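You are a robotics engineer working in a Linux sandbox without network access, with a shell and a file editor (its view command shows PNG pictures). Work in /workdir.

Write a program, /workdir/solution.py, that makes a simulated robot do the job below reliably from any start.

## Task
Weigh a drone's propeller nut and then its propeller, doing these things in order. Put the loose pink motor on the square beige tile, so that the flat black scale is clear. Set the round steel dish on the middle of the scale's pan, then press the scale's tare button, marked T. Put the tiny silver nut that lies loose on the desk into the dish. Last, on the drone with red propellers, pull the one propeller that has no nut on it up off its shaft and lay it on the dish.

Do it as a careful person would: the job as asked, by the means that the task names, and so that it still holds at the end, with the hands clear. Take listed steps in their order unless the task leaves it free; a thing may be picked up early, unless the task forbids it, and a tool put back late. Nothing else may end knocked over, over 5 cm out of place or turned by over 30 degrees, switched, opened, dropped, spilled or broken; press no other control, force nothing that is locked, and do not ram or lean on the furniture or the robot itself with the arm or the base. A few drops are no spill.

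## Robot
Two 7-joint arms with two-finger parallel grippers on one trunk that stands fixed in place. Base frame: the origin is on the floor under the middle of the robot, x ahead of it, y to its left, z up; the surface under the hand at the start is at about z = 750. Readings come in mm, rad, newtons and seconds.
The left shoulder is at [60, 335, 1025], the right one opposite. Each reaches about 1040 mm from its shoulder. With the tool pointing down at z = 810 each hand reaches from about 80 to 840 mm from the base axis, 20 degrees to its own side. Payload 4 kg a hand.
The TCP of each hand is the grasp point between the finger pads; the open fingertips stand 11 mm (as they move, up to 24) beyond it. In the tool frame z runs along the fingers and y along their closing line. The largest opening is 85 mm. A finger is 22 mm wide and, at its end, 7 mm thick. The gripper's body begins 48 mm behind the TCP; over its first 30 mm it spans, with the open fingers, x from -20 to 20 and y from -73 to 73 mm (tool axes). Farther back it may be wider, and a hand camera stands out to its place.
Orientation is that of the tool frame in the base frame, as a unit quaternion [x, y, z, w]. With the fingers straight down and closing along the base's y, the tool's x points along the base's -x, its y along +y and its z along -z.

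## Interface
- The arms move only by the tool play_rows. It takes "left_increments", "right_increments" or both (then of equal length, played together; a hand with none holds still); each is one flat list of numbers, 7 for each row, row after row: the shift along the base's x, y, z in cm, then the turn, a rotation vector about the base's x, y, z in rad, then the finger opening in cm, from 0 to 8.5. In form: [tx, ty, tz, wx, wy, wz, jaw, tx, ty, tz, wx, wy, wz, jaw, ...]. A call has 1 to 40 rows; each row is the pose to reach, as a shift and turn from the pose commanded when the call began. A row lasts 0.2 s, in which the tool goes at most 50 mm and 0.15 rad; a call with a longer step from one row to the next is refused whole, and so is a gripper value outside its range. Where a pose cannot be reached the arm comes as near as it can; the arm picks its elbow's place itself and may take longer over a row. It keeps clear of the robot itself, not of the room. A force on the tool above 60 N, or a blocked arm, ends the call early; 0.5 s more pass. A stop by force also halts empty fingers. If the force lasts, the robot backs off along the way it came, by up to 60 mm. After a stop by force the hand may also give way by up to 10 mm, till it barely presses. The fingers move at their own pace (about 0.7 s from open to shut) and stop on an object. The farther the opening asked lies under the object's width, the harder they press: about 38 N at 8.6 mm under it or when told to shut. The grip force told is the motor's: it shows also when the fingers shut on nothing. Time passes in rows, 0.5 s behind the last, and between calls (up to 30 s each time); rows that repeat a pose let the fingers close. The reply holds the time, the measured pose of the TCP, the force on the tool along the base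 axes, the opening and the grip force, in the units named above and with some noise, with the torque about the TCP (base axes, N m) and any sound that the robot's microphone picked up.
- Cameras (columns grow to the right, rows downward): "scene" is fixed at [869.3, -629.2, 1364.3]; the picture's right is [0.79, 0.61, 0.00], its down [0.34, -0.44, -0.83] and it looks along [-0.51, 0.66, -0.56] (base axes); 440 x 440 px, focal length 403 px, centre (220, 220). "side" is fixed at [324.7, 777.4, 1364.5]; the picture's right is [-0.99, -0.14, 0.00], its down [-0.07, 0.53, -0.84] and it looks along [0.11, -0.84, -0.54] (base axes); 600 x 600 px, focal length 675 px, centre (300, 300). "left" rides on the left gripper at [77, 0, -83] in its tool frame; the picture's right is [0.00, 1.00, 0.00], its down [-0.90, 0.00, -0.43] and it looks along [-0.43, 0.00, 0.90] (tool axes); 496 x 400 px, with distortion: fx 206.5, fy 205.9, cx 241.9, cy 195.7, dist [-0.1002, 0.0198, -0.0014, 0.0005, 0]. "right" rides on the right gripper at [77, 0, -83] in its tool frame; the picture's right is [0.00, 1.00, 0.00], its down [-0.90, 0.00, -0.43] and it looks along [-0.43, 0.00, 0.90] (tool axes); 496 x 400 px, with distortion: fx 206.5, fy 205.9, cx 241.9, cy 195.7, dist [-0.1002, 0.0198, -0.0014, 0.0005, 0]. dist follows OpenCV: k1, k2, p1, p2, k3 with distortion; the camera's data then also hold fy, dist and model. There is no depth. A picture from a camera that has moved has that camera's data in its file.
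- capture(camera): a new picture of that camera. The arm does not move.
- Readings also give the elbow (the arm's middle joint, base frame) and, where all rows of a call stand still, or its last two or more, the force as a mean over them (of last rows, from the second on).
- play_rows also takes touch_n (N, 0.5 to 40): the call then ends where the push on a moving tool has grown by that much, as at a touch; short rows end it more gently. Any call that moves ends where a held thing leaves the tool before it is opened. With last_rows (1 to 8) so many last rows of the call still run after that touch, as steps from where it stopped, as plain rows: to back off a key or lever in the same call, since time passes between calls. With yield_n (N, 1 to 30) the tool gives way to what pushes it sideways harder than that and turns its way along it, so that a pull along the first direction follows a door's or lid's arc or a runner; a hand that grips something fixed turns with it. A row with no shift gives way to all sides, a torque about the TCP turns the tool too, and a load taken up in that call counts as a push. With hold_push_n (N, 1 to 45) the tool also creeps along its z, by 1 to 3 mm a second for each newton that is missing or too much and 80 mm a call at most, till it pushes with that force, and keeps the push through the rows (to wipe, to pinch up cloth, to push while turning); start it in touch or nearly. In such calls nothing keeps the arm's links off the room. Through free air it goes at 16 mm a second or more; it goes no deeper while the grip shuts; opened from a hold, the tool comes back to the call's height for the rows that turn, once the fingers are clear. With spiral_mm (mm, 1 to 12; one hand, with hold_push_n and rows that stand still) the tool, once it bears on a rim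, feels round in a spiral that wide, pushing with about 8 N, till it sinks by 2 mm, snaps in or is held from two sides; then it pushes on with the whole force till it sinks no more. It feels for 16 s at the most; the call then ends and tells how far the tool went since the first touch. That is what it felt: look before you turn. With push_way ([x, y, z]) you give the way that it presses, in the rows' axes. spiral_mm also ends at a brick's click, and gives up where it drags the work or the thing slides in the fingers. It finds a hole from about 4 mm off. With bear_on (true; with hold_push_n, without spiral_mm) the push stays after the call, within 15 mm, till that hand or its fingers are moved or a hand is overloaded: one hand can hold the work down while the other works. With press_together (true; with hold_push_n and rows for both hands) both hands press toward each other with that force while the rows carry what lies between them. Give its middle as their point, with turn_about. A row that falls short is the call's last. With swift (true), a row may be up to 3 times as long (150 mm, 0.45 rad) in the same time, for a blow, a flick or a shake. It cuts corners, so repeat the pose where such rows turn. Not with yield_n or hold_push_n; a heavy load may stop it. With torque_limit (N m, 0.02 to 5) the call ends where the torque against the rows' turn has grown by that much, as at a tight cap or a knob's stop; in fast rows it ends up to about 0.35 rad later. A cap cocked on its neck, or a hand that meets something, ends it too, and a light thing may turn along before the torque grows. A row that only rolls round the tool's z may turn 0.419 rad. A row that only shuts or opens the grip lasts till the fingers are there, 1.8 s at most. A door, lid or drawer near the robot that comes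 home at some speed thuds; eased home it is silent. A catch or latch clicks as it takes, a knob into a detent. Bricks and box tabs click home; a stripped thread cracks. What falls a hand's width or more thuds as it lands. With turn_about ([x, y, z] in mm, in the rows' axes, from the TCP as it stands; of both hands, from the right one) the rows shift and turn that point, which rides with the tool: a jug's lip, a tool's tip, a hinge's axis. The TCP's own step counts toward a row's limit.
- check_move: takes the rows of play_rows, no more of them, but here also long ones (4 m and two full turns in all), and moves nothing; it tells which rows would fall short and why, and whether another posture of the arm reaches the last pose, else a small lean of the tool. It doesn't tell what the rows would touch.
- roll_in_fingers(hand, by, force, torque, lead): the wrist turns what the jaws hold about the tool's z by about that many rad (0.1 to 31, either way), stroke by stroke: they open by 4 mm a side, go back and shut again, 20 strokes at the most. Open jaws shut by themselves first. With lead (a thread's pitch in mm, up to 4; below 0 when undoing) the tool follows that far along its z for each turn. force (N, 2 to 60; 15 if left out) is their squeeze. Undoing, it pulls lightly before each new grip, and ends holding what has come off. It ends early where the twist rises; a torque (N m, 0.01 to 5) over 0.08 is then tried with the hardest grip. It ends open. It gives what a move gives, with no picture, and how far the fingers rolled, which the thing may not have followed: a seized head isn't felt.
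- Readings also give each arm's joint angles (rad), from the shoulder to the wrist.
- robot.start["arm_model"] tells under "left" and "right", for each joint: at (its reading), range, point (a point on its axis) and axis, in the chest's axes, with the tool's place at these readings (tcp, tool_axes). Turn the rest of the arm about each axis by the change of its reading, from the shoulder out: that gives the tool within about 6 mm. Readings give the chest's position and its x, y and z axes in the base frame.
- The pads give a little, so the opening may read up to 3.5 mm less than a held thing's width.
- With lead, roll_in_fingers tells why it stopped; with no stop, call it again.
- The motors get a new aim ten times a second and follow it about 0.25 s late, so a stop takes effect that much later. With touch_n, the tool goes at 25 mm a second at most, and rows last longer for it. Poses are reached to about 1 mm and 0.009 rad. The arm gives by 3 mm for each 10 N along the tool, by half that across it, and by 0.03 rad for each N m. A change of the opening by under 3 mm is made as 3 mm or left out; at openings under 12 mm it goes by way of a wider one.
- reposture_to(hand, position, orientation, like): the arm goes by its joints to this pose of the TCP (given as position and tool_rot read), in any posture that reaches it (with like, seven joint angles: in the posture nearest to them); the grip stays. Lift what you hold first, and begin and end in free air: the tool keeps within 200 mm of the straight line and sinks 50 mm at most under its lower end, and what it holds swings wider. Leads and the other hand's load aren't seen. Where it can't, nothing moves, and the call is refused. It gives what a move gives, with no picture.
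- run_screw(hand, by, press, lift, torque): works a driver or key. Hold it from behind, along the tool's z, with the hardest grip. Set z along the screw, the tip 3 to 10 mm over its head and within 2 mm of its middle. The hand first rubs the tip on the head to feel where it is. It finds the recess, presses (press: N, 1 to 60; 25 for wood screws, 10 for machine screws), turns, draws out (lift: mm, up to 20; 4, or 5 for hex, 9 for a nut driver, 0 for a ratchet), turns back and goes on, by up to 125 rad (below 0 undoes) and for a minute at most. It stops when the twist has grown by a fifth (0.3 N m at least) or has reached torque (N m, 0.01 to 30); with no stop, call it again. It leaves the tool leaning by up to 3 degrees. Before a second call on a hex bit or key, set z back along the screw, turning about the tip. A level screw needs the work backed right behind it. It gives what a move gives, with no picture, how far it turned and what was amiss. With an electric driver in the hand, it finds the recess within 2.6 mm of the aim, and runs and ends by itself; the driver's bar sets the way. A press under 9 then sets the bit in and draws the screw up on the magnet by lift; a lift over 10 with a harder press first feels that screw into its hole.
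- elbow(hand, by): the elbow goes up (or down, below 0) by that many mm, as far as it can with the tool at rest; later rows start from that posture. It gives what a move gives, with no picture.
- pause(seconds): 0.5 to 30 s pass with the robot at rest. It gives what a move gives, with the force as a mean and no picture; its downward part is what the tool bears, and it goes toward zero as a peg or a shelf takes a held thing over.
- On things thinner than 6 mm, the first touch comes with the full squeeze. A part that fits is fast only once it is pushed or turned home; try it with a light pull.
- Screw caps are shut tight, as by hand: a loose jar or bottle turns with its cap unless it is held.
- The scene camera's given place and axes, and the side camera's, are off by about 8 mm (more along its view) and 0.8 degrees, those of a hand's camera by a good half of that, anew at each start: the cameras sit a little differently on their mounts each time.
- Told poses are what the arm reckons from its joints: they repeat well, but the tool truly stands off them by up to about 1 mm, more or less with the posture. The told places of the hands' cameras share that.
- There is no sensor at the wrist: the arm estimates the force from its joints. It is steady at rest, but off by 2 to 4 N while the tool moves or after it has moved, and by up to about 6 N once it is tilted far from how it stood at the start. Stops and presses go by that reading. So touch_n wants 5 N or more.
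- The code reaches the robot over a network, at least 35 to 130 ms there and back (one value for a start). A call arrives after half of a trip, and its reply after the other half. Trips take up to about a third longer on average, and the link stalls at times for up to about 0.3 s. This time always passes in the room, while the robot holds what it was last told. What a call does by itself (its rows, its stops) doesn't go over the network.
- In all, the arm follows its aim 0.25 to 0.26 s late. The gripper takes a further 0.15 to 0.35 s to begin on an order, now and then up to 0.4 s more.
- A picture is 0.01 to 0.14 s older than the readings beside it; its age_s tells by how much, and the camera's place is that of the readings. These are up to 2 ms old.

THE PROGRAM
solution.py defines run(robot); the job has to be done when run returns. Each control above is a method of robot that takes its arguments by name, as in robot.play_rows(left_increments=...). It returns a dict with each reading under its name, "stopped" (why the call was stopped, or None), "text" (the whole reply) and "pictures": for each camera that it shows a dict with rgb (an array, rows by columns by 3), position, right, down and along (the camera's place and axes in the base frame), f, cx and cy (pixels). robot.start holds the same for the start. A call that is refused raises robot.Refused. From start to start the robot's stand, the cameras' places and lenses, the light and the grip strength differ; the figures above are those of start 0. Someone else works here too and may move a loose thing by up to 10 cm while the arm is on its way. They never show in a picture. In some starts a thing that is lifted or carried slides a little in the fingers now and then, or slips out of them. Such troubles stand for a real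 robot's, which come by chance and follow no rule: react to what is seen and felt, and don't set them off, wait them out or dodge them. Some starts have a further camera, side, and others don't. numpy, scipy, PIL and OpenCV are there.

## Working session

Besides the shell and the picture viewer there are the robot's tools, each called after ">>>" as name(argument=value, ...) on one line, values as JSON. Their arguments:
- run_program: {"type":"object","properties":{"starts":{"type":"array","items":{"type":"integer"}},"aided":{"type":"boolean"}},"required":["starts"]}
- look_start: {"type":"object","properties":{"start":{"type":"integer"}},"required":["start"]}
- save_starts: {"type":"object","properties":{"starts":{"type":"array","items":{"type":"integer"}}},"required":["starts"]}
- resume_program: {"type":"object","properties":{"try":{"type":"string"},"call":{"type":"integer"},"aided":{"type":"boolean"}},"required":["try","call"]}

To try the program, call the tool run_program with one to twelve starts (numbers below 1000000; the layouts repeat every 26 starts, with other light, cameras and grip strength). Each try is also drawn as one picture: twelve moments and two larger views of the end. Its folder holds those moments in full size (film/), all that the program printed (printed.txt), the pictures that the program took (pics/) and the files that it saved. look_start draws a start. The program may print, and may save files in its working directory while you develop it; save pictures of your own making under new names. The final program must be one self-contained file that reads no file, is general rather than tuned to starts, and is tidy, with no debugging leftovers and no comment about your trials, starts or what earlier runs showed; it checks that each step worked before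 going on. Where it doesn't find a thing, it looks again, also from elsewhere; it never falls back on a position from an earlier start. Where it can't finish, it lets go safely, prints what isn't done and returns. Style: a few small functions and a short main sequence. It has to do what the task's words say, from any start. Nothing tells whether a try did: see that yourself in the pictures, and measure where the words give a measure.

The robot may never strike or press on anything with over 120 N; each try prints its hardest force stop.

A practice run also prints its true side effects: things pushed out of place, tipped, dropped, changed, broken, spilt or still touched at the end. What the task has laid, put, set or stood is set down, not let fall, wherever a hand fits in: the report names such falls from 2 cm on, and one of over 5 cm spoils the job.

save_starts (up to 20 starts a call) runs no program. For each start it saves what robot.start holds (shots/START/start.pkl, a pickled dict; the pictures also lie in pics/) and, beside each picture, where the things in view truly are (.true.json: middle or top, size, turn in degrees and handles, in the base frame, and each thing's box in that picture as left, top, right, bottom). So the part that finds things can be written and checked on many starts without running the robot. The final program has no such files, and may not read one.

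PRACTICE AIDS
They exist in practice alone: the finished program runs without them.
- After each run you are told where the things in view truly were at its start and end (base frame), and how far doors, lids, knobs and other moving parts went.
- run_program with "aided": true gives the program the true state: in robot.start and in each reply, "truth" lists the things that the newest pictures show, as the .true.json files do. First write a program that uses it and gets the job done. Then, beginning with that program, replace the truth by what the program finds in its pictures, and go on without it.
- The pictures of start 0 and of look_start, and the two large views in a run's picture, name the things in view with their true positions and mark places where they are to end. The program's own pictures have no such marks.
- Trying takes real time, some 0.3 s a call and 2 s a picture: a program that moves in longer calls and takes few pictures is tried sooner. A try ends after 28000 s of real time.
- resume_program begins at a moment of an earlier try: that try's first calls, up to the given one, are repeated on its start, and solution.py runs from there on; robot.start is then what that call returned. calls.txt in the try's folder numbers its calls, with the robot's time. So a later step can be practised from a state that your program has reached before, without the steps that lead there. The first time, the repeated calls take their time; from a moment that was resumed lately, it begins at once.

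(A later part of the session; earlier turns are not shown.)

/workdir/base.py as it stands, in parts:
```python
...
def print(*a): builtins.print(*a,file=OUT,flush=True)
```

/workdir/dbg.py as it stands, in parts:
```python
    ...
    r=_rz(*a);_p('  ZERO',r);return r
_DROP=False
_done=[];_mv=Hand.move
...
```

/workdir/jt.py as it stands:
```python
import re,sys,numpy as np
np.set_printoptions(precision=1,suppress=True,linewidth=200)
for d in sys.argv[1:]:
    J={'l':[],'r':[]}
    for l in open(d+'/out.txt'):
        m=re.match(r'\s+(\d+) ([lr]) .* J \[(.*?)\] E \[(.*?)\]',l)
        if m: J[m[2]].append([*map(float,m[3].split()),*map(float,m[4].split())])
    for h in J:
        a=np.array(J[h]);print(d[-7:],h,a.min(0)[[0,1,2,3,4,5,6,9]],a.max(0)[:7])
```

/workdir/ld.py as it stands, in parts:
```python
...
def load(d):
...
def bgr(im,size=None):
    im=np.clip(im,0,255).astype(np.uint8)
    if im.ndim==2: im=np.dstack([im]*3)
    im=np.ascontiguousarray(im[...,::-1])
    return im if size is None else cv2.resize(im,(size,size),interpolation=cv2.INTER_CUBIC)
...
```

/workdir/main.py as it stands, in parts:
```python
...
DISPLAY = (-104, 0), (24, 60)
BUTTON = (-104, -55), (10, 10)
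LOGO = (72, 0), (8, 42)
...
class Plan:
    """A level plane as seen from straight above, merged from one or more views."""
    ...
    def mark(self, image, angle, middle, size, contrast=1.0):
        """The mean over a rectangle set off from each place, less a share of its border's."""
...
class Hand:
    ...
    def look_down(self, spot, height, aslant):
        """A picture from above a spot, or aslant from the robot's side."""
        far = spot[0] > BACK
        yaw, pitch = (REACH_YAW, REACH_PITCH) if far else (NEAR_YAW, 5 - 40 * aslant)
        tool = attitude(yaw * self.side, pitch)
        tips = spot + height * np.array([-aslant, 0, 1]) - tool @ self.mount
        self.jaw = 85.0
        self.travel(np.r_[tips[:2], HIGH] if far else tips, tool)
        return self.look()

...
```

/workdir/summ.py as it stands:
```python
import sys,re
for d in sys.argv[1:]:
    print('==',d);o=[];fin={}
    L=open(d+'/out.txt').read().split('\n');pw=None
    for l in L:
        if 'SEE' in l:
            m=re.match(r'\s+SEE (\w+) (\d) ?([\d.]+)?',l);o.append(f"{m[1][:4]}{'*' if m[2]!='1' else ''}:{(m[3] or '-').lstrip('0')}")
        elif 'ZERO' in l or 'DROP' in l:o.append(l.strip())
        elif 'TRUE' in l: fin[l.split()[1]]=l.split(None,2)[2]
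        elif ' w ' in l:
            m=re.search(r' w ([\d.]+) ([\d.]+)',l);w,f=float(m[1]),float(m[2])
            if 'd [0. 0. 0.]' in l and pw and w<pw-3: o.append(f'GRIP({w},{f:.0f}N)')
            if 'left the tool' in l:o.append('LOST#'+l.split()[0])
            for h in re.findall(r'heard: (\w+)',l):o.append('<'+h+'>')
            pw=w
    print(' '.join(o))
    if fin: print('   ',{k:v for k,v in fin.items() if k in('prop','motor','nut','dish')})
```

>>> run_program(starts=[60,61,62,63], aided=true)

```text
start 60: the program ran to its end; ended at 401 s after 187 calls; force stops 0; side effects: none; picture: runs/029_start60/film.png
truly, at the start (base frame, mm): spare 2306 motor middle [390.0, 100.0, 774.0], turned -90.0 degrees; ceramic charging tile top [750.0, 40.0, 756.0], turned -90.0 degrees; parts dish middle [380.0, 290.0, 762.0], turned -90.0 degrees; kitchen scale pan top [398.0, 100.0, 768.0], turned -90.0 degrees; kitchen scale tare button middle [294.0, 45.0, 769.0], slid to -0.0 (shut 0.0, open 2.0); propeller nut middle [410.0, -50.0, 754.0], turned -90.0 degrees; nut dish top [380.0, 290.0, 757.0], turned -90.0 degrees; red drone nose starboard motor middle [365.0, -191.0, 776.0], turned to 0.0 degrees (shut 0.0, open 360.0); spare 2306 motor bell middle [398.0, 100.0, 787.0], turned to 0.0 degrees (shut 0.0, open 360.0); propeller nut middle [497.0, -213.0, 794.0], turned -90.0 degrees; red drone nose strap tab middle [427.0, -253.0, 796.0], turned to -0.0 degrees (shut 0.0, open 70.0); red nose starboard propeller middle [358.0, -200.0, 786.0], turned -90.0 degrees; red tail starboard propeller middle [494.0, -201.0, 786.0], turned -90.0 degrees; tied strap bundle middle [481.0, -153.0, 770.0], turned -88.0 degrees; red drone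 tail starboard motor middle [497.0, -213.0, 776.0], turned to -0.3 degrees (shut 0.0, open 360.0); red drone nose battery strap middle [422.0, -278.0, 790.0], slid to -0.0 (shut -3.0, open 3.0)
truly, at the end (base frame, mm): spare 2306 motor middle [748.0, 29.0, 762.0], turned -8.0 degrees; ceramic charging tile top [750.0, 40.0, 756.0], turned -90.0 degrees; parts dish middle [399.0, 104.0, 780.0], turned -89.0 degrees; kitchen scale pan top [398.0, 100.0, 768.0], turned -90.0 degrees; kitchen scale tare button middle [294.0, 45.0, 769.0], slid to -0.0 (shut 0.0, open 2.0); propeller nut middle [399.0, 104.0, 779.0], turned -97.0 degrees; nut dish top [399.0, 104.0, 775.0], turned -89.0 degrees; red drone nose starboard motor middle [365.0, -190.0, 776.0], turned to -1.9 degrees (shut 0.0, open 360.0); propeller nut middle [373.0, -424.0, 795.0], turned -91.0 degrees; propeller nut middle [468.0, -390.0, 793.0], turned -90.0 degrees; red drone tail strap tab middle [457.0, -334.0, 797.0], turned to -0.0 degrees (shut 0.0, open 70.0); amber drone nose strap tab middle [434.0, -507.0, 810.0], turned to -0.0 degrees (shut 0.0, open 70.0); amber nose starboard propeller middle [378.0, -412.0, 788.0], turned -91.0 degrees; red tail port propeller middle [463.0, -378.0, 786.0], turned -90.0 degrees; propeller nut middle [335.0, -368.0, 793.0], turned -89.0 degrees; propeller nut middle [506.0, -447.0, 795.0], turned -90.0 degrees
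truly, parts that move: kitchen scale tare button slides from 0 (shut) to 2 (open) mm: -0 at the start, -0 to 1.5 on the way, -0 at the end; red drone nose starboard motor turns from 0 (shut) to 360 (open) degrees: 0 at the start, -2 to 0 on the way, -1.9 at the end; spare 2306 motor bell turns from 0 (shut) to 360 (open) degrees: 0 at the start, -0.5 to 0.4 on the way, -0 at the end; red drone nose strap tab turns from 0 (shut) to 70 (open) degrees: -0 at the start, -0 to -0 on the way, -0 at the end; red drone tail starboard motor turns from 0 (shut) to 360 (open) degrees: -0.3 at the start, -0.3 to 1.3 on the way, 1.3 at the end; red drone nose battery strap slides from -3 (shut) to 3 (open) mm: -0 at the start, -0 to -0 on the way, -0 at the end; amber drone nose strap tab turns from 0 (shut) to 70 (open) degrees: -0 at the start, -0 to -0 on the way, -0 at the end; red drone tail strap tab turns from 0 (shut) to 70 (open) degrees: -0 at the start, -0 to -0 on the way, -0 at the end

start 61: the program ran to its end; ended at 357 s after 163 calls; force stops 0; side effects: none; picture: runs/029_start61/film.png
truly, at the start (base frame, mm): spare 2306 motor middle [390.0, 50.0, 774.0], turned -90.0 degrees; ceramic charging tile top [750.0, -10.0, 756.0], turned -90.0 degrees; parts dish middle [380.0, 240.0, 762.0], turned -90.0 degrees; kitchen scale pan top [398.0, 50.0, 768.0], turned -90.0 degrees; kitchen scale tare button middle [294.0, -5.0, 769.0], slid to -0.0 (shut 0.0, open 2.0); propeller nut middle [410.0, -100.0, 754.0], turned -90.0 degrees; nut dish top [380.0, 240.0, 757.0], turned -90.0 degrees; red drone nose starboard motor middle [365.0, -241.0, 776.0], turned to 0.0 degrees (shut 0.0, open 360.0); red drone power socket middle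 [515.0, -351.0, 807.0], turned to 8.0 degrees (shut -15.0, open 45.0); propeller nut middle [497.0, -263.0, 794.0], turned -90.0 degrees; red tail starboard propeller middle [494.0, -251.0, 786.0], turned -90.0 degrees; red drone nose strap tab middle [427.0, -303.0, 796.0], turned to -0.0 degrees (shut 0.0, open 70.0); red drone power wires middle [504.0, -356.0, 788.0], turned to -0.0 degrees (shut -10.0, open 10.0); red drone tail starboard motor middle [497.0, -263.0, 776.0], turned to -0.3 degrees (shut 0.0, open 360.0); red drone tail battery strap middle [461.0, -360.0, 792.0], slid to -0.0 (shut -3.0, open 3.0); red drone tail strap tab middle [457.0, -385.0, 797.0], turned to -0.0 degrees (shut 0.0, open 70.0)
truly, at the end (base frame, mm): spare 2306 motor middle [749.0, -18.0, 762.0], turned -1.0 degrees; ceramic charging tile top [750.0, -10.0, 756.0], turned -90.0 degrees; parts dish middle [399.0, 53.0, 780.0], turned -89.0 degrees; kitchen scale pan top [398.0, 50.0, 768.0], turned -90.0 degrees; kitchen scale tare button middle [294.0, -5.0, 769.0], slid to -0.0 (shut 0.0, open 2.0); propeller nut middle [400.0, 54.0, 779.0], turned -90.0 degrees; nut dish top [399.0, 53.0, 775.0], turned -89.0 degrees; red drone nose starboard motor middle [365.0, -240.0, 776.0], turned to -9.0 degrees (shut 0.0, open 360.0); red drone tail strap tab middle [457.0, -384.0, 797.0], turned to -0.0 degrees (shut 0.0, open 70.0); red drone tail battery strap middle [461.0, -359.0, 792.0], slid to -0.0 (shut -3.0, open 3.0); propeller nut middle [468.0, -440.0, 793.0], turned -90.0 degrees; red drone power socket middle [515.0, -350.0, 807.0], turned to 8.0 degrees (shut -15.0, open 45.0); propeller nut middle [373.0, -474.0, 795.0], turned -90.0 degrees; red drone nose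 battery strap middle [422.0, -327.0, 790.0], slid to -0.0 (shut -3.0, open 3.0); red tail port propeller middle [464.0, -428.0, 786.0], turned -90.0 degrees; propeller nut middle [335.0, -418.0, 793.0], turned -90.0 degrees
truly, parts that move: kitchen scale tare button slides from 0 (shut) to 2 (open) mm: -0 at the start, -0 to 1.5 on the way, -0 at the end; red drone nose starboard motor turns from 0 (shut) to 360 (open) degrees: 0 at the start, -9 to 0 on the way, -9 at the end; red drone power socket turns from -15 (shut) to 45 (open) degrees: 8 at the start, 8 to 8 on the way, 8 at the end; red drone nose strap tab turns from 0 (shut) to 70 (open) degrees: -0 at the start, -0 to -0 on the way, -0 at the end; red drone power wires turns from -10 (shut) to 10 (open) degrees: -0 at the start, -0 to -0 on the way, -0 at the end; red drone tail starboard motor turns from 0 (shut) to 360 (open) degrees: -0.3 at the start, -0.3 to 2.3 on the way, 1.9 at the end; red drone tail battery strap slides from -3 (shut) to 3 (open) mm: -0 at the start, -0 to -0 on the way, -0 at the end; red drone tail strap tab turns from 0 (shut) to 70 (open) degrees: -0 at the start, -0 to -0 on the way, -0 at the end

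start 62: the program ran to its end; ended at 353 s after 163 calls; force stops 0; side effects: none; picture: runs/029_start62/film.png
truly, at the start (base frame, mm): spare 2306 motor middle [440.0, 50.0, 774.0], turned -90.0 degrees; ceramic charging tile top [800.0, -10.0, 756.0], turned -90.0 degrees; parts dish middle [430.0, 240.0, 762.0], turned -90.0 degrees; kitchen scale pan top [448.0, 50.0, 768.0], turned -90.0 degrees; kitchen scale tare button middle [344.0, -5.0, 769.0], slid to -0.0 (shut 0.0, open 2.0); propeller nut middle [460.0, -100.0, 754.0], turned -90.0 degrees; nut dish top [430.0, 240.0, 757.0], turned -90.0 degrees; red drone nose starboard motor middle [415.0, -241.0, 776.0], turned to 0.0 degrees (shut 0.0, open 360.0); propeller nut middle [547.0, -263.0, 794.0], turned -90.0 degrees; red drone nose strap tab middle [476.0, -303.0, 796.0], turned to -0.0 degrees (shut 0.0, open 70.0); red tail starboard propeller middle [544.0, -251.0, 786.0], turned -90.0 degrees; red nose starboard propeller middle [408.0, -250.0, 786.0], turned -90.0 degrees; red drone tail starboard motor middle [547.0, -263.0, 776.0], turned to -0.3 degrees (shut 0.0, open 360.0); red drone nose battery strap middle [472.0, -328.0, 790.0], slid to -0.0 (shut -3.0, open 3.0); tied strap bundle middle [531.0, -203.0, 770.0], turned -88.0 degrees; red drone power socket middle [565.0, -351.0, 807.0], turned to 8.0 degrees (shut -15.0, open 45.0)
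truly, at the end (base frame, mm): spare 2306 motor middle [800.0, -19.0, 762.0], turned 0.0 degrees; ceramic charging tile top [800.0, -10.0, 756.0], turned -90.0 degrees; parts dish middle [449.0, 53.0, 780.0], turned -89.0 degrees; kitchen scale pan top [448.0, 50.0, 768.0], turned -90.0 degrees; kitchen scale tare button middle [344.0, -5.0, 769.0], slid to -0.0 (shut 0.0, open 2.0); propeller nut middle [448.0, 52.0, 779.0], turned -91.0 degrees; nut dish top [449.0, 53.0, 775.0], turned -89.0 degrees; red drone nose starboard motor middle [415.0, -241.0, 776.0], turned to -7.0 degrees (shut 0.0, open 360.0); propeller nut middle [386.0, -419.0, 793.0], turned -88.0 degrees; propeller nut middle [423.0, -474.0, 795.0], turned -91.0 degrees; red nose port propeller middle [390.0, -430.0, 785.0], turned -88.0 degrees; red drone tail strap tab middle [507.0, -384.0, 797.0], turned to -0.0 degrees (shut 0.0, open 70.0); amber nose starboard propeller middle [428.0, -462.0, 788.0], turned -91.0 degrees; red drone nose battery strap middle [472.0, -327.0, 790.0], slid to -0.0 (shut -3.0, open 3.0); red drone nose port motor middle [386.0, -419.0, 775.0], turned to 1.6 degrees (shut 0.0, open 360.0); red drone tail battery strap middle [511.0, -359.0, 792.0], slid to 0.0 (shut -3.0, open 3.0)
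truly, parts that move: kitchen scale tare button slides from 0 (shut) to 2 (open) mm: -0 at the start, -0 to 1.5 on the way, -0 at the end; red drone nose starboard motor turns from 0 (shut) to 360 (open) degrees: 0 at the start, -7 to 0 on the way, -7 at the end; red drone nose strap tab turns from 0 (shut) to 70 (open) degrees: -0 at the start, -0 to -0 on the way, -0 at the end; red drone tail starboard motor turns from 0 (shut) to 360 (open) degrees: -0.3 at the start, -0.3 to 0.8 on the way, 0.8 at the end; red drone nose battery strap slides from -3 (shut) to 3 (open) mm: -0 at the start, -0 to -0 on the way, -0 at the end; red drone power socket turns from -15 (shut) to 45 (open) degrees: 8 at the start, 8 to 8 on the way, 8 at the end; red drone tail strap tab turns from 0 (shut) to 70 (open) degrees: -0 at the start, -0 to -0 on the way, -0 at the end; red drone nose port motor turns from 0 (shut) to 360 (open) degrees: 0.3 at the start, 0.3 to 1.6 on the way, 1.6 at the end

start 63: the program ran to its end; ended at 351 s after 162 calls; force stops 0; side effects: none; picture: runs/029_start63/film.png
truly, at the start (base frame, mm): spare 2306 motor middle [390.0, 100.0, 774.0], turned -90.0 degrees; ceramic charging tile top [750.0, 40.0, 756.0], turned -90.0 degrees; parts dish middle [380.0, 290.0, 762.0], turned -90.0 degrees; kitchen scale pan top [398.0, 100.0, 768.0], turned -90.0 degrees; kitchen scale tare button middle [294.0, 45.0, 769.0], slid to -0.0 (shut 0.0, open 2.0); propeller nut middle [410.0, -50.0, 754.0], turned -90.0 degrees; nut dish top [380.0, 290.0, 757.0], turned -90.0 degrees; red drone nose starboard motor middle [365.0, -191.0, 776.0], turned to 0.0 degrees (shut 0.0, open 360.0); propeller nut middle [497.0, -213.0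, 794.0], turned -90.0 degrees; red drone power socket middle [515.0, -301.0, 807.0], turned to 8.0 degrees (shut -15.0, open 45.0); red tail starboard propeller middle [494.0, -201.0, 786.0], turned -90.0 degrees; red drone nose strap tab middle [427.0, -253.0, 796.0], turned to -0.0 degrees (shut 0.0, open 70.0); red drone tail starboard motor middle [497.0, -213.0, 776.0], turned to -0.3 degrees (shut 0.0, open 360.0); red drone tail battery strap middle [461.0, -310.0, 792.0], slid to -0.0 (shut -3.0, open 3.0); red drone power wires middle [504.0, -306.0, 788.0], turned to -0.0 degrees (shut -10.0, open 10.0); red drone nose battery strap middle [422.0, -278.0, 790.0], slid to -0.0 (shut -3.0, open 3.0)
truly, at the end (base frame, mm): spare 2306 motor middle [750.0, 29.0, 762.0], turned 0.0 degrees; ceramic charging tile top [750.0, 40.0, 756.0], turned -90.0 degrees; parts dish middle [398.0, 104.0, 780.0], turned -89.0 degrees; kitchen scale pan top [398.0, 100.0, 768.0], turned -90.0 degrees; kitchen scale tare button middle [294.0, 45.0, 769.0], slid to -0.0 (shut 0.0, open 2.0); propeller nut middle [399.0, 105.0, 779.0], turned -91.0 degrees; nut dish top [398.0, 104.0, 775.0], turned -89.0 degrees; red drone nose starboard motor middle [364.0, -191.0, 776.0], turned to -4.7 degrees (shut 0.0, open 360.0); propeller nut middle [373.0, -424.0, 795.0], turned -90.0 degrees; propeller nut middle [468.0, -389.0, 793.0], turned -90.0 degrees; amber drone nose strap tab middle [434.0, -507.0, 810.0], turned to -0.0 degrees (shut 0.0, open 70.0); red drone tail strap tab middle [457.0, -334.0, 797.0], turned to -0.0 degrees (shut 0.0, open 70.0); amber nose starboard propeller middle [377.0, -412.0, 788.0], turned -90.0 degrees; red tail port propeller middle [464.0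, -378.0, 786.0], turned -90.0 degrees; propeller nut middle [335.0, -369.0, 793.0], turned -89.0 degrees; propeller nut middle [506.0, -447.0, 795.0], turned -90.0 degrees
truly, parts that move: kitchen scale tare button slides from 0 (shut) to 2 (open) mm: -0 at the start, -0 to 1.5 on the way, -0 at the end; red drone nose starboard motor turns from 0 (shut) to 360 (open) degrees: 0 at the start, -4.7 to 0 on the way, -4.7 at the end; red drone power socket turns from -15 (shut) to 45 (open) degrees: 8 at the start, 8 to 8 on the way, 8 at the end; red drone nose strap tab turns from 0 (shut) to 70 (open) degrees: -0 at the start, -0 to -0 on the way, -0 at the end; red drone tail starboard motor turns from 0 (shut) to 360 (open) degrees: -0.3 at the start, -0.3 to 0.5 on the way, -0.3 at the end; red drone tail battery strap slides from -3 (shut) to 3 (open) mm: -0 at the start, -0 to -0 on the way, -0 at the end; red drone power wires turns from -10 (shut) to 10 (open) degrees: -0 at the start, -0 to -0 on the way, -0 at the end; red drone nose battery strap slides from -3 (shut) to 3 (open) mm: -0 at the start, -0 to -0 on the way, -0 at the end
```

```bash
cd /workdir && python summ.py runs/029*; python jt.py runs/029*
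```

```text
== runs/029_start60
tile*:.78 tile:.84 moto*:1.03 moto:1.05 moto:.91 GRIP(28.9,29N) tile:.86 moto:1.07 scal*:1.04 scal:.76 dish*:.97 dish:.98 dish:.76 GRIP(5.9,29N) scal:.54 dish:.99 scal:1.01 <click> scal:.66 ZERO True dish:.99 nut*:.80 nut:.84 nut:.76 GRIP(4.1,0N) dish:.98 nut:.80 nut:.84 nut:.85 nut:.77 GRIP(9.6,16N) dish:.99 nut:.75 dish:.98 prop*:.62 prop:.94 prop:.77 GRIP(13.7,14N) <pop> dish:.93 prop:1.05
    {'motor': '[748.0, 29.0, 762.0] -8.0 0', 'dish': '[399.0, 104.0, 780.0] -89.0 0', 'nut': '[399.0, 104.0, 779.0] -97.0 0', 'prop': '[392.0, 96.0, 793.0] -89.0 0'}
== runs/029_start61
tile*:.82 tile:.84 moto*:.96 moto:1.04 moto:.83 GRIP(28.8,43N) tile:.82 moto:.95 scal*:.85 scal:1.18 dish*:.96 dish:.98 dish:.74 GRIP(6.1,43N) scal:1.20 dish:.99 scal:1.15 <click> scal:1.16 ZERO True dish:.99 nut*:.84 nut:.86 nut:.78 GRIP(9.7,29N) dish:.98 nut:.79 dish:.99 prop*:.53 prop:1.02 prop:.89 GRIP(13.7,19N) <pop> dish:.92 prop:1.04
    {'motor': '[749.0, -18.0, 762.0] -1.0 0', 'dish': '[399.0, 53.0, 780.0] -89.0 0', 'nut': '[400.0, 54.0, 779.0] -90.0 0', 'prop': '[394.0, 46.0, 793.0] -89.0 0'}
== runs/029_start62
tile*:.82 tile:.84 moto*:1.05 moto:1.03 moto:.88 GRIP(28.9,29N) tile:.84 moto:1.05 scal*:1.08 scal:1.50 dish*:.94 dish:.97 dish:.74 GRIP(5.9,29N) scal:1.42 dish:.99 scal:1.41 <click> scal:1.49 ZERO True dish:.99 nut*:.81 nut:.86 nut:.76 GRIP(9.7,20N) dish:.99 nut:.77 dish:.99 prop*:.61 prop:.99 prop:.81 GRIP(13.5,18N) <pop> dish:.94 prop:1.09
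    {'motor': '[800.0, -19.0, 762.0] 0.0 0', 'dish': '[449.0, 53.0, 780.0] -89.0 0', 'nut': '[448.0, 52.0, 779.0] -91.0 0', 'prop': '[443.0, 46.0, 793.0] -88.0 0'}
== runs/029_start63
tile*:.79 tile:.80 moto*:.99 moto:1.04 moto:.91 GRIP(28.8,31N) tile:.85 moto:1.04 scal*:.96 scal:1.31 dish*:.96 dish:.98 dish:.76 GRIP(6.0,30N) scal:1.29 dish:.99 scal:1.32 <click> scal:1.36 ZERO True dish:.98 nut*:.81 nut:.86 nut:.77 GRIP(9.5,18N) dish:.98 nut:.75 dish:.99 prop*:.68 prop:.94 prop:.84 GRIP(13.5,15N) <pop> dish:.92 prop:1.03
    {'motor': '[750.0, 29.0, 762.0] 0.0 0', 'dish': '[398.0, 104.0, 780.0] -89.0 0', 'nut': '[399.0, 105.0, 779.0] -91.0 0', 'prop': '[391.0, 97.0, 793.0] -89.0 0'}
start60 l [  -0.4    0.    -0.6    0.5   -1.1    0.5   -0.4 1254. ] [1.3 1.  0.7 2.1 0.3 2.  2.7]
start60 r [  -0.7    0.    -0.7    0.5   -0.3    0.4   -0.2 1285. ] [0.8 0.9 0.  2.2 0.3 2.  2.6]
start61 l [  -0.6    0.    -0.8    0.5   -1.     0.5   -0.5 1242. ] [1.2 1.  0.5 2.2 0.3 2.  2.7]
start61 r [  -0.7    0.    -1.     0.5   -0.3    0.4   -0.2 1283. ] [0.8 0.9 0.1 2.3 0.5 2.  2.6]
start62 l [  -0.4    0.    -0.7    0.5   -0.9    0.6   -0.4 1198. ] [1.1 1.1 0.5 2.1 0.3 2.1 2.7]
start62 r [  -0.7    0.    -1.1    0.5   -0.3    0.5   -0.2 1284. ] [0.7 0.9 0.1 2.1 0.5 2.  2.7]
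start63 l [  -0.6    0.    -0.6    0.5   -1.     0.4   -0.4 1254. ] [1.2 1.  0.7 2.1 0.3 2.1 2.7]
start63 r [  -0.7    0.    -0.7    0.5   -0.3    0.4   -0.2 1283. ] [0.8 0.9 0.  2.2 0.3 2.  2.6]
```

View /workdir/runs/029_start60/film.png

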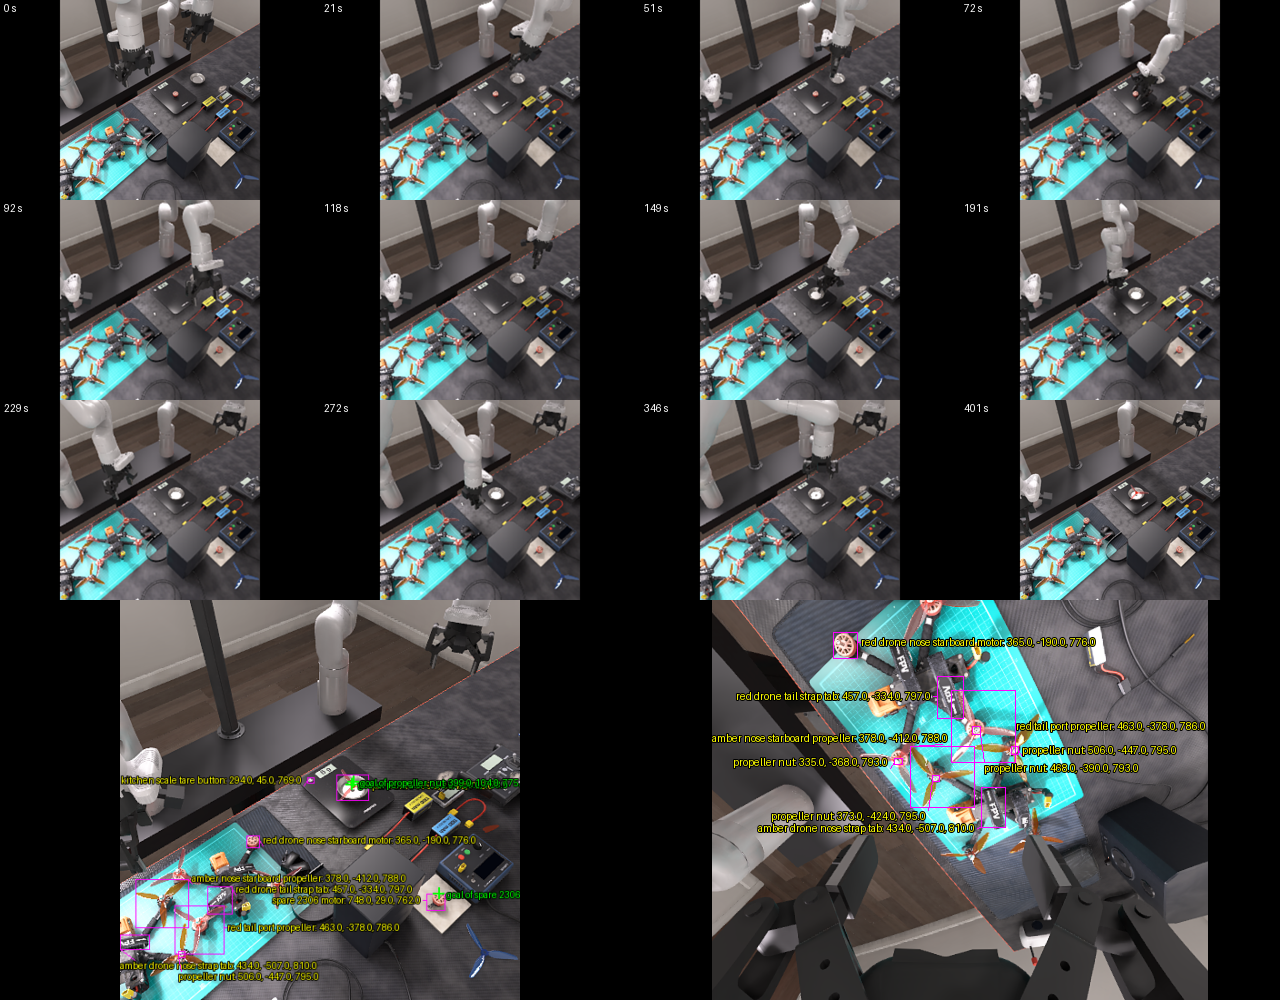

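```bash
cd /workdir && cat mont.py; cat > t17.py <<'E'
from ld import *
V=load('runs/029_start60')
ims=[]
for v in V:
    if v.tag=='scale':
        ims.append(bgr(v.rgb))
        c=v.T['pan'];plan=Plan([v],c,160,1.5);i=plan.bright.shape[0]//2
        sh=np.log(plan.bright+30)
        print([ (round(float(plan.mark(sh,0,*p)[i-3:i+4,i-3:i+4].max()),2), round(float(plan.mark(plan.bright,0,*p)[i-3:i+4,i-3:i+4].max()))) for p in (DISPLAY,BUTTON,LOGO)])
cv2.imwrite('m.png',np.vstack([np.hstack(ims[:2]),np.hstack(ims[2:4])]))
E
python t17.py; grep -n "SEE scale" runs/029_start60/out.txt
```

```text
import sys,cv2,numpy as np
def mont(ims,cols,out,sc=1):
    h=max(i.shape[0] for i in ims);w=max(i.shape[1] for i in ims)
    rows=(len(ims)+cols-1)//cols
    M=np.zeros((rows*h,cols*w,3),np.uint8)
    for k,i in enumerate(ims): M[k//cols*h:k//cols*h+i.shape[0],k%cols*w:k%cols*w+i.shape[1]]=i
    if sc!=1: M=cv2.resize(M,None,fx=sc,fy=sc,interpolation=cv2.INTER_CUBIC if sc>1 else cv2.INTER_AREA)
    cv2.imwrite(out,M)
if __name__=='__main__':
    mont([cv2.imread(f) for f in sys.argv[4:]],int(sys.argv[2]),sys.argv[1],float(sys.argv[3]))
[(0.71, 128), (0.27, 39), (0.64, 103)]
[(0.66, 119), (0.19, 27), (0.64, 105)]
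[(0.68, 123), (0.42, 66), (0.63, 104)]
[(0.71, 127), (0.23, 33), (0.64, 100)]
80:  SEE scale 6 1.04 [397. 100. 768.] 0  | 0.21 [646. 217. 768.] -3  | 0.25 [748. 496. 768.] -171 
85:  SEE scale 1 0.76 [398.5 101.5 768. ] 0 
116:  SEE scale 1 0.54 [398.5 101.5 768. ] 0  | 0.37 [493. 211. 768.] 51 
124:  SEE scale 1 1.01 [398.7 100.5 768. ] 0  | 0.35 [491.7 211.5 768. ] 51 
133:  SEE scale 1 0.66 [398.7 102.  768. ] 0  | 0.20 [493.2 186.  768. ] 36 
```

View /workdir/m.png

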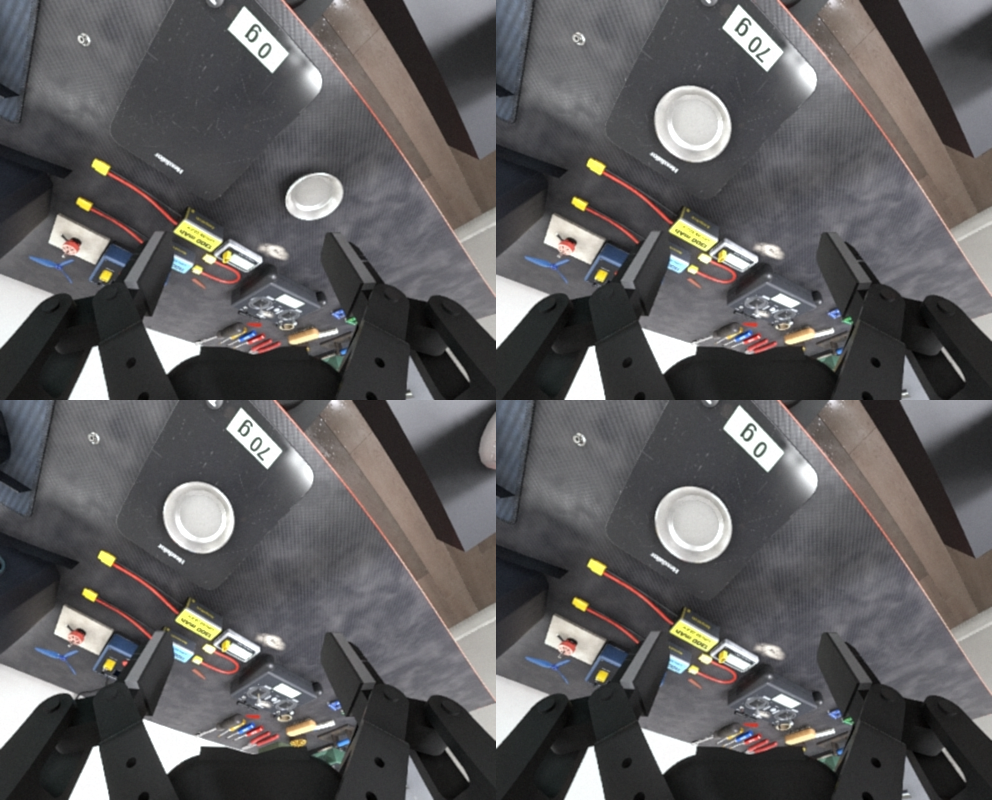

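```bash
cd /workdir && sed -i 's/(NEAR_YAW, 5 - 40 \* aslant)/(NEAR_YAW, 5 - 20 * aslant)/' main.py && grep -n "aslant" main.py; sed -n '/SEE nut 6/,/SEE prop/p' runs/029_start60/out.txt | cut -c1-110,190-300 | head -50; (cat main.py; sed 's/^_DROP=False/_DROP={20:2}/' dbg.py) > solution.py
```

```text
399:    def look_down(self, spot, height, aslant):
400:        """A picture from above a spot, or aslant from the robot's side."""
402:        yaw, pitch = (REACH_YAW, REACH_PITCH) if far else (NEAR_YAW, 5 - 20 * aslant)
404:        tips = spot + height * np.array([-aslant, 0, 1]) - tool @ self.mount
  SEE nut 6 0.80 [409. -56. 772.] 0  | 0.57 [777. 127. 772.] 0  | 0.21 [ 494. -139.  779.] 0  | 0.32 [736. 239
  104 r 244.5 [450.5, 60.5, 975.0] d [ 0.   0.  49.8] w 85.1 0.1 Fz -0.8 J [ 0.5  0.7 -0.4  1.2  0.2  1.3  1.5
  105 r 246.3 [461.4, -99.4, 972.7] d [  10.7 -159.7   -1.1] w 85.1 0.1 Fz -1.4 J [ 0.2  0.5 -0.5  1.5  0.1  1
  106 r 251.1 [461.4, -99.3, 874.0] d [ -0.2   0.2 -99. ] w 85.1 0.1 Fz 0.2 J [ 0.2  0.6 -0.4  1.7  0.2  0.9  
  look 25 [410.4 -52.4 961.1]
  SEE nut 1 0.84 [409. -50. 754.] 0 
  CHECK every row is in reach
  CHECK every row is in reach
  CHECK every row is in reach
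  CHECK every row is in reach
  112 r 255.9 [408.7, -50.3, 874.4] d [-52.4  49.3   0.1] w 24.1 0.1 Fz -1.9 J [ 0.6  0.5 -0.1  1.8  0.1  0.9 
  113 r 258.3 [409.2, -50.2, 834.3] d [  0.3   0.3 -40.4] w 24.1 0.1 Fz 0.1 J [ 0.6  0.6 -0.1  1.8  0.1  0.8  
  look 26 [412.9  26.1 915.3]
  SEE nut 1 0.76 [409. -51. 754.] 0 
  115 r 266.7 [408.9, -49.4, 773.7] d [ -0.2   0.2 -68.3] w 24.1 0.1 Fz 0.6 J [ 0.6  0.7 -0.1  1.8  0.1  0.6  l changed by as much as
      TRUE nut [316.0, -61.0, 754.0] -96.0 0
  116 r 267.5 [408.9, -50.0, 774.8] d [-0.1 -0.1  1.5] w 24.1 0.0 Fz -1.5 J [ 0.6  0.7 -0.1  1.8  0.1  0.6  0.
  117 r 269.1 [409.2, -49.3, 775.1] d [0. 0. 0.] w 4.1 0.0 Fz -0.4 J [ 0.6  0.7 -0.1  1.8  0.1  0.6  0.8] E [ 
  118 r 270.9 [409.2, -49.3, 775.1] d [0. 0. 0.] w 24.1 0.0 Fz -0.4 J [ 0.6  0.7 -0.1  1.8  0.1  0.6  0.8] E [
  119 r 272.5 [409.0, -49.5, 835.6] d [ 0.  0. 60.] w 24.1 0.1 Fz -4.4 J [ 0.6  0.6 -0.1  1.8  0.1  0.8  0.8] 
  120 r 274.1 [408.7, -49.4, 923.4] d [ 0.   0.  88.1] w 85.1 0.1 Fz -0.2 J [ 0.6  0.5 -0.2  1.7  0.1  1.   0.
  121 r 279.6 [450.4, 60.2, 923.6] d [ 41.7 109.6   0.3] w 85.1 0.1 Fz -0.6 J [ 0.5  0.7 -0.4  1.3  0.2  1.2  
  look 27 [ 400.3  106.8 1011.4]
  SEE dish 1 0.98 [398.2 103.5 792. ] 0  | 0.35 [323.2 132.5 774. ] 0  | 0.29 [323.2  87.  774. ] 0 
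  123 r 281.1 [450.9, 60.3, 974.5] d [ 0.   0.  50.3] w 85.1 0.0 Fz -3.3 J [ 0.5  0.7 -0.4  1.2  0.2  1.3  1.6
  124 r 282.7 [460.8, -93.0, 973.4] d [  10.6 -152.8   -0.6] w 85.1 0.0 Fz -1.3 J [ 0.2  0.5 -0.4  1.5  0.1  1
  125 r 287.2 [461.4, -92.4, 880.3] d [  0.7   0.5 -92.7] w 85.1 0.1 Fz -0.4 J [ 0.2  0.6 -0.4  1.6  0.2  1.  
  look 28 [410.2 -45.9 967.5]
  SEE nut 1 0.80 [326.3 -59.3 779. ] 0 
  127 r 292.2 [379.1, -102.1, 880.5] d [-82.9 -10.1   0.4] w 85.1 0.1 Fz -0.1 J [ 0.2  0.5 -0.4  1.9  0.2  0.8
  look 29 [328.3 -54.9 967.6]
  SEE nut 1 0.84 [315.3 -61.3 754. ] 0 
  129 r 294.3 [367.0, -105.0, 881.3] d [-11.6  -2.4  -0. ] w 85.1 0.0 Fz -1.0 J [ 0.2  0.4 -0.5  1.9  0.1  0.8
  130 r 296.1 [367.5, -104.4, 855.2] d [  0.5   0.5 -25.6] w 85.1 0.2 Fz -2.6 J [ 0.3  0.5 -0.4  2.   0.2  0.7
  look 30 [316.5 -57.6 942.4]
  SEE nut 1 0.85 [315.3 -61.3 754. ] 0 
  CHECK every row is in reach
  CHECK every row is in reach
  CHECK every row is in reach
  CHECK every row is in reach
  136 r 298.6 [367.7, -104.1, 864.3] d [0.  0.  8.7] w 23.7 0.0 Fz -0.6 J [ 0.3  0.5 -0.4  2.   0.2  0.8  1.7]
  137 r 302.1 [315.8, -61.5, 863.5] d [-52.4  42.8  -0.3] w 23.7 0.0 Fz -2.3 J [ 0.7  0.4 -0.2  2.   0.1  0.7 
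  138 r 304.1 [315.1, -61.5, 833.7] d [ -0.5   0.2 -29.5] w 23.7 0.1 Fz -1.6 J [ 0.7  0.5 -0.1  2.1  0.1  0.6 
  look 31 [318.3  15.  914.5]
  SEE nut 1 0.77 [315.3 -61.8 754. ] 0 
  140 r 312.5 [315.0, -61.4, 773.8] d [  0.2   0.2 -67.7] w 23.7 0.2 Fz 0.1 J [ 0.7  0.6 -0.1  2.1  0.1  0.4  l changed by as much as
  141 r 313.3 [315.2, -61.5, 774.9] d [ 0.  -0.   1.5] w 23.7 0.0 Fz -1.8 J [ 0.7  0.6 -0.1  2.1  0.1  0.4  0.
  142 r 314.9 [315.2, -61.5, 774.9] d [0. 0. 0.] w 9.6 15.9 Fz -1.8 J [ 0.7  0.6 -0.1  2.1  0.1  0.4  0.6] E [
      TRUE nut [316.0, -61.0, 754.0] -97.0 1
  143 r 317.5 [315.4, -60.5, 824.0] d [ 0.1  0.  49.1] w 9.6 16.2 Fz -1.0 J [ 0.7  0.5 -0.1  2.1  0.1  0.6  0.
```

>>> run_program(starts=[60,64], aided=true)

```text
start 60: the program ran to its end; ended at 514 s after 230 calls; force stops 0; side effects: none; picture: runs/030_start60/film.png
truly, at the start (base frame, mm): spare 2306 motor middle [390.0, 100.0, 774.0], turned -90.0 degrees; ceramic charging tile top [750.0, 40.0, 756.0], turned -90.0 degrees; parts dish middle [380.0, 290.0, 762.0], turned -90.0 degrees; kitchen scale pan top [398.0, 100.0, 768.0], turned -90.0 degrees; kitchen scale tare button middle [294.0, 45.0, 769.0], slid to -0.0 (shut 0.0, open 2.0); propeller nut middle [410.0, -50.0, 754.0], turned -90.0 degrees; nut dish top [380.0, 290.0, 757.0], turned -90.0 degrees; red drone nose starboard motor middle [365.0, -191.0, 776.0], turned to 0.0 degrees (shut 0.0, open 360.0); spare 2306 motor bell middle [398.0, 100.0, 787.0], turned to 0.0 degrees (shut 0.0, open 360.0); propeller nut middle [497.0, -213.0, 794.0], turned -90.0 degrees; red drone nose strap tab middle [427.0, -253.0, 796.0], turned to -0.0 degrees (shut 0.0, open 70.0); red nose starboard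 propeller middle [358.0, -200.0, 786.0], turned -90.0 degrees; red tail starboard propeller middle [494.0, -201.0, 786.0], turned -90.0 degrees; tied strap bundle middle [481.0, -153.0, 770.0], turned -88.0 degrees; red drone tail starboard motor middle [497.0, -213.0, 776.0], turned to -0.3 degrees (shut 0.0, open 360.0); red drone nose battery strap middle [422.0, -278.0, 790.0], slid to -0.0 (shut -3.0, open 3.0)
truly, at the end (base frame, mm): spare 2306 motor middle [743.0, 42.0, 762.0], turned -119.0 degrees; ceramic charging tile top [750.0, 40.0, 756.0], turned -90.0 degrees; parts dish middle [399.0, 104.0, 780.0], turned -89.0 degrees; kitchen scale pan top [398.0, 100.0, 768.0], turned -90.0 degrees; kitchen scale tare button middle [294.0, 45.0, 769.0], slid to -0.0 (shut 0.0, open 2.0); propeller nut middle [399.0, 103.0, 779.0], turned -90.0 degrees; nut dish top [399.0, 104.0, 775.0], turned -89.0 degrees; red drone nose starboard motor middle [365.0, -190.0, 776.0], turned to -3.2 degrees (shut 0.0, open 360.0); propeller nut middle [373.0, -424.0, 795.0], turned -90.0 degrees; propeller nut middle [469.0, -390.0, 793.0], turned -90.0 degrees; amber drone nose strap tab middle [434.0, -507.0, 810.0], turned to -0.0 degrees (shut 0.0, open 70.0); red drone tail strap tab middle [457.0, -334.0, 797.0], turned to -0.0 degrees (shut 0.0, open 70.0); amber nose starboard propeller middle [377.0, -412.0, 788.0], turned -90.0 degrees; red tail port propeller middle [464.0, -378.0, 786.0], turned -90.0 degrees; propeller nut middle [336.0, -369.0, 793.0], turned -89.0 degrees; propeller nut middle [506.0, -447.0, 795.0], turned -90.0 degrees
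truly, parts that move: kitchen scale tare button slides from 0 (shut) to 2 (open) mm: -0 at the start, -0 to 1.6 on the way, -0 at the end; red drone nose starboard motor turns from 0 (shut) to 360 (open) degrees: 0 at the start, -3.2 to 1.1 on the way, -3.2 at the end; spare 2306 motor bell turns from 0 (shut) to 360 (open) degrees: 0 at the start, -5.7 to 0 on the way, -2.6 at the end; red drone nose strap tab turns from 0 (shut) to 70 (open) degrees: -0 at the start, -0 to -0 on the way, -0 at the end; red drone tail starboard motor turns from 0 (shut) to 360 (open) degrees: -0.3 at the start, -0.3 to 1.5 on the way, 1.5 at the end; red drone nose battery strap slides from -3 (shut) to 3 (open) mm: -0 at the start, -0 to -0 on the way, -0 at the end; amber drone nose strap tab turns from 0 (shut) to 70 (open) degrees: -0 at the start, -0 to -0 on the way, -0 at the end; red drone tail strap tab turns from 0 (shut) to 70 (open) degrees: -0 at the start, -0 to -0 on the way, -0 at the end

start 64: the program ran to its end; ended at 628 s after 287 calls; force stops 0; side effects: none; picture: runs/030_start64/film.png
truly, at the start (base frame, mm): spare 2306 motor middle [390.0, 50.0, 774.0], turned -90.0 degrees; ceramic charging tile top [750.0, -10.0, 756.0], turned -90.0 degrees; parts dish middle [380.0, 240.0, 762.0], turned -90.0 degrees; kitchen scale pan top [398.0, 50.0, 768.0], turned -90.0 degrees; kitchen scale tare button middle [294.0, -5.0, 769.0], slid to -0.0 (shut 0.0, open 2.0); propeller nut middle [410.0, -100.0, 754.0], turned -90.0 degrees; nut dish top [380.0, 240.0, 757.0], turned -90.0 degrees; red drone nose starboard motor middle [365.0, -241.0, 776.0], turned to 0.0 degrees (shut 0.0, open 360.0); red drone power socket middle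 [515.0, -351.0, 807.0], turned to 8.0 degrees (shut -15.0, open 45.0); propeller nut middle [497.0, -263.0, 794.0], turned -90.0 degrees; red tail starboard propeller middle [494.0, -251.0, 786.0], turned -90.0 degrees; red drone power wires middle [504.0, -356.0, 788.0], turned to -0.0 degrees (shut -10.0, open 10.0); red drone tail starboard motor middle [497.0, -263.0, 776.0], turned to -0.3 degrees (shut 0.0, open 360.0); red drone tail battery strap middle [461.0, -360.0, 792.0], slid to -0.0 (shut -3.0, open 3.0); red drone tail strap tab middle [457.0, -385.0, 797.0], turned to -0.0 degrees (shut 0.0, open 70.0); red drone nose strap tab middle [426.0, -303.0, 796.0], turned to -0.0 degrees (shut 0.0, open 70.0)
truly, at the end (base frame, mm): spare 2306 motor middle [744.0, -4.0, 762.0], turned -150.0 degrees; ceramic charging tile top [750.0, -10.0, 756.0], turned -90.0 degrees; parts dish middle [399.0, 50.0, 780.0], turned -88.0 degrees; kitchen scale pan top [398.0, 50.0, 768.0], turned -90.0 degrees; kitchen scale tare button middle [294.0, -5.0, 769.0], slid to -0.0 (shut 0.0, open 2.0); propeller nut middle [400.0, 51.0, 779.0], turned -147.0 degrees; nut dish top [399.0, 50.0, 775.0], turned -88.0 degrees; red drone nose starboard motor middle [365.0, -240.0, 776.0], turned to -8.2 degrees (shut 0.0, open 360.0); red drone tail strap tab middle [457.0, -384.0, 797.0], turned to -0.0 degrees (shut 0.0, open 70.0); red drone tail battery strap middle [462.0, -359.0, 792.0], slid to 0.0 (shut -3.0, open 3.0); propeller nut middle [468.0, -440.0, 793.0], turned -90.0 degrees; red drone power socket middle [515.0, -350.0, 807.0], turned to 8.0 degrees (shut -15.0, open 45.0); propeller nut middle [373.0, -474.0, 795.0], turned -91.0 degrees; red drone nose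 battery strap middle [423.0, -327.0, 790.0], slid to -0.0 (shut -3.0, open 3.0); red tail port propeller middle [464.0, -428.0, 786.0], turned -90.0 degrees; propeller nut middle [336.0, -418.0, 793.0], turned -89.0 degrees
truly, parts that move: kitchen scale tare button slides from 0 (shut) to 2 (open) mm: -0 at the start, -0 to 1.6 on the way, -0 at the end; red drone nose starboard motor turns from 0 (shut) to 360 (open) degrees: 0 at the start, -8.3 to 0 on the way, -8.2 at the end; red drone power socket turns from -15 (shut) to 45 (open) degrees: 8 at the start, 8 to 8 on the way, 8 at the end; red drone power wires turns from -10 (shut) to 10 (open) degrees: -0 at the start, -0 to -0 on the way, -0 at the end; red drone tail starboard motor turns from 0 (shut) to 360 (open) degrees: -0.3 at the start, -0.3 to 1.3 on the way, 1.1 at the end; red drone tail battery strap slides from -3 (shut) to 3 (open) mm: -0 at the start, -0 to -0 on the way, 0 at the end; red drone tail strap tab turns from 0 (shut) to 70 (open) degrees: -0 at the start, -0 to -0 on the way, -0 at the end; red drone nose strap tab turns from 0 (shut) to 70 (open) degrees: -0 at the start, -0 to -0 on the way, -0 at the end
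```

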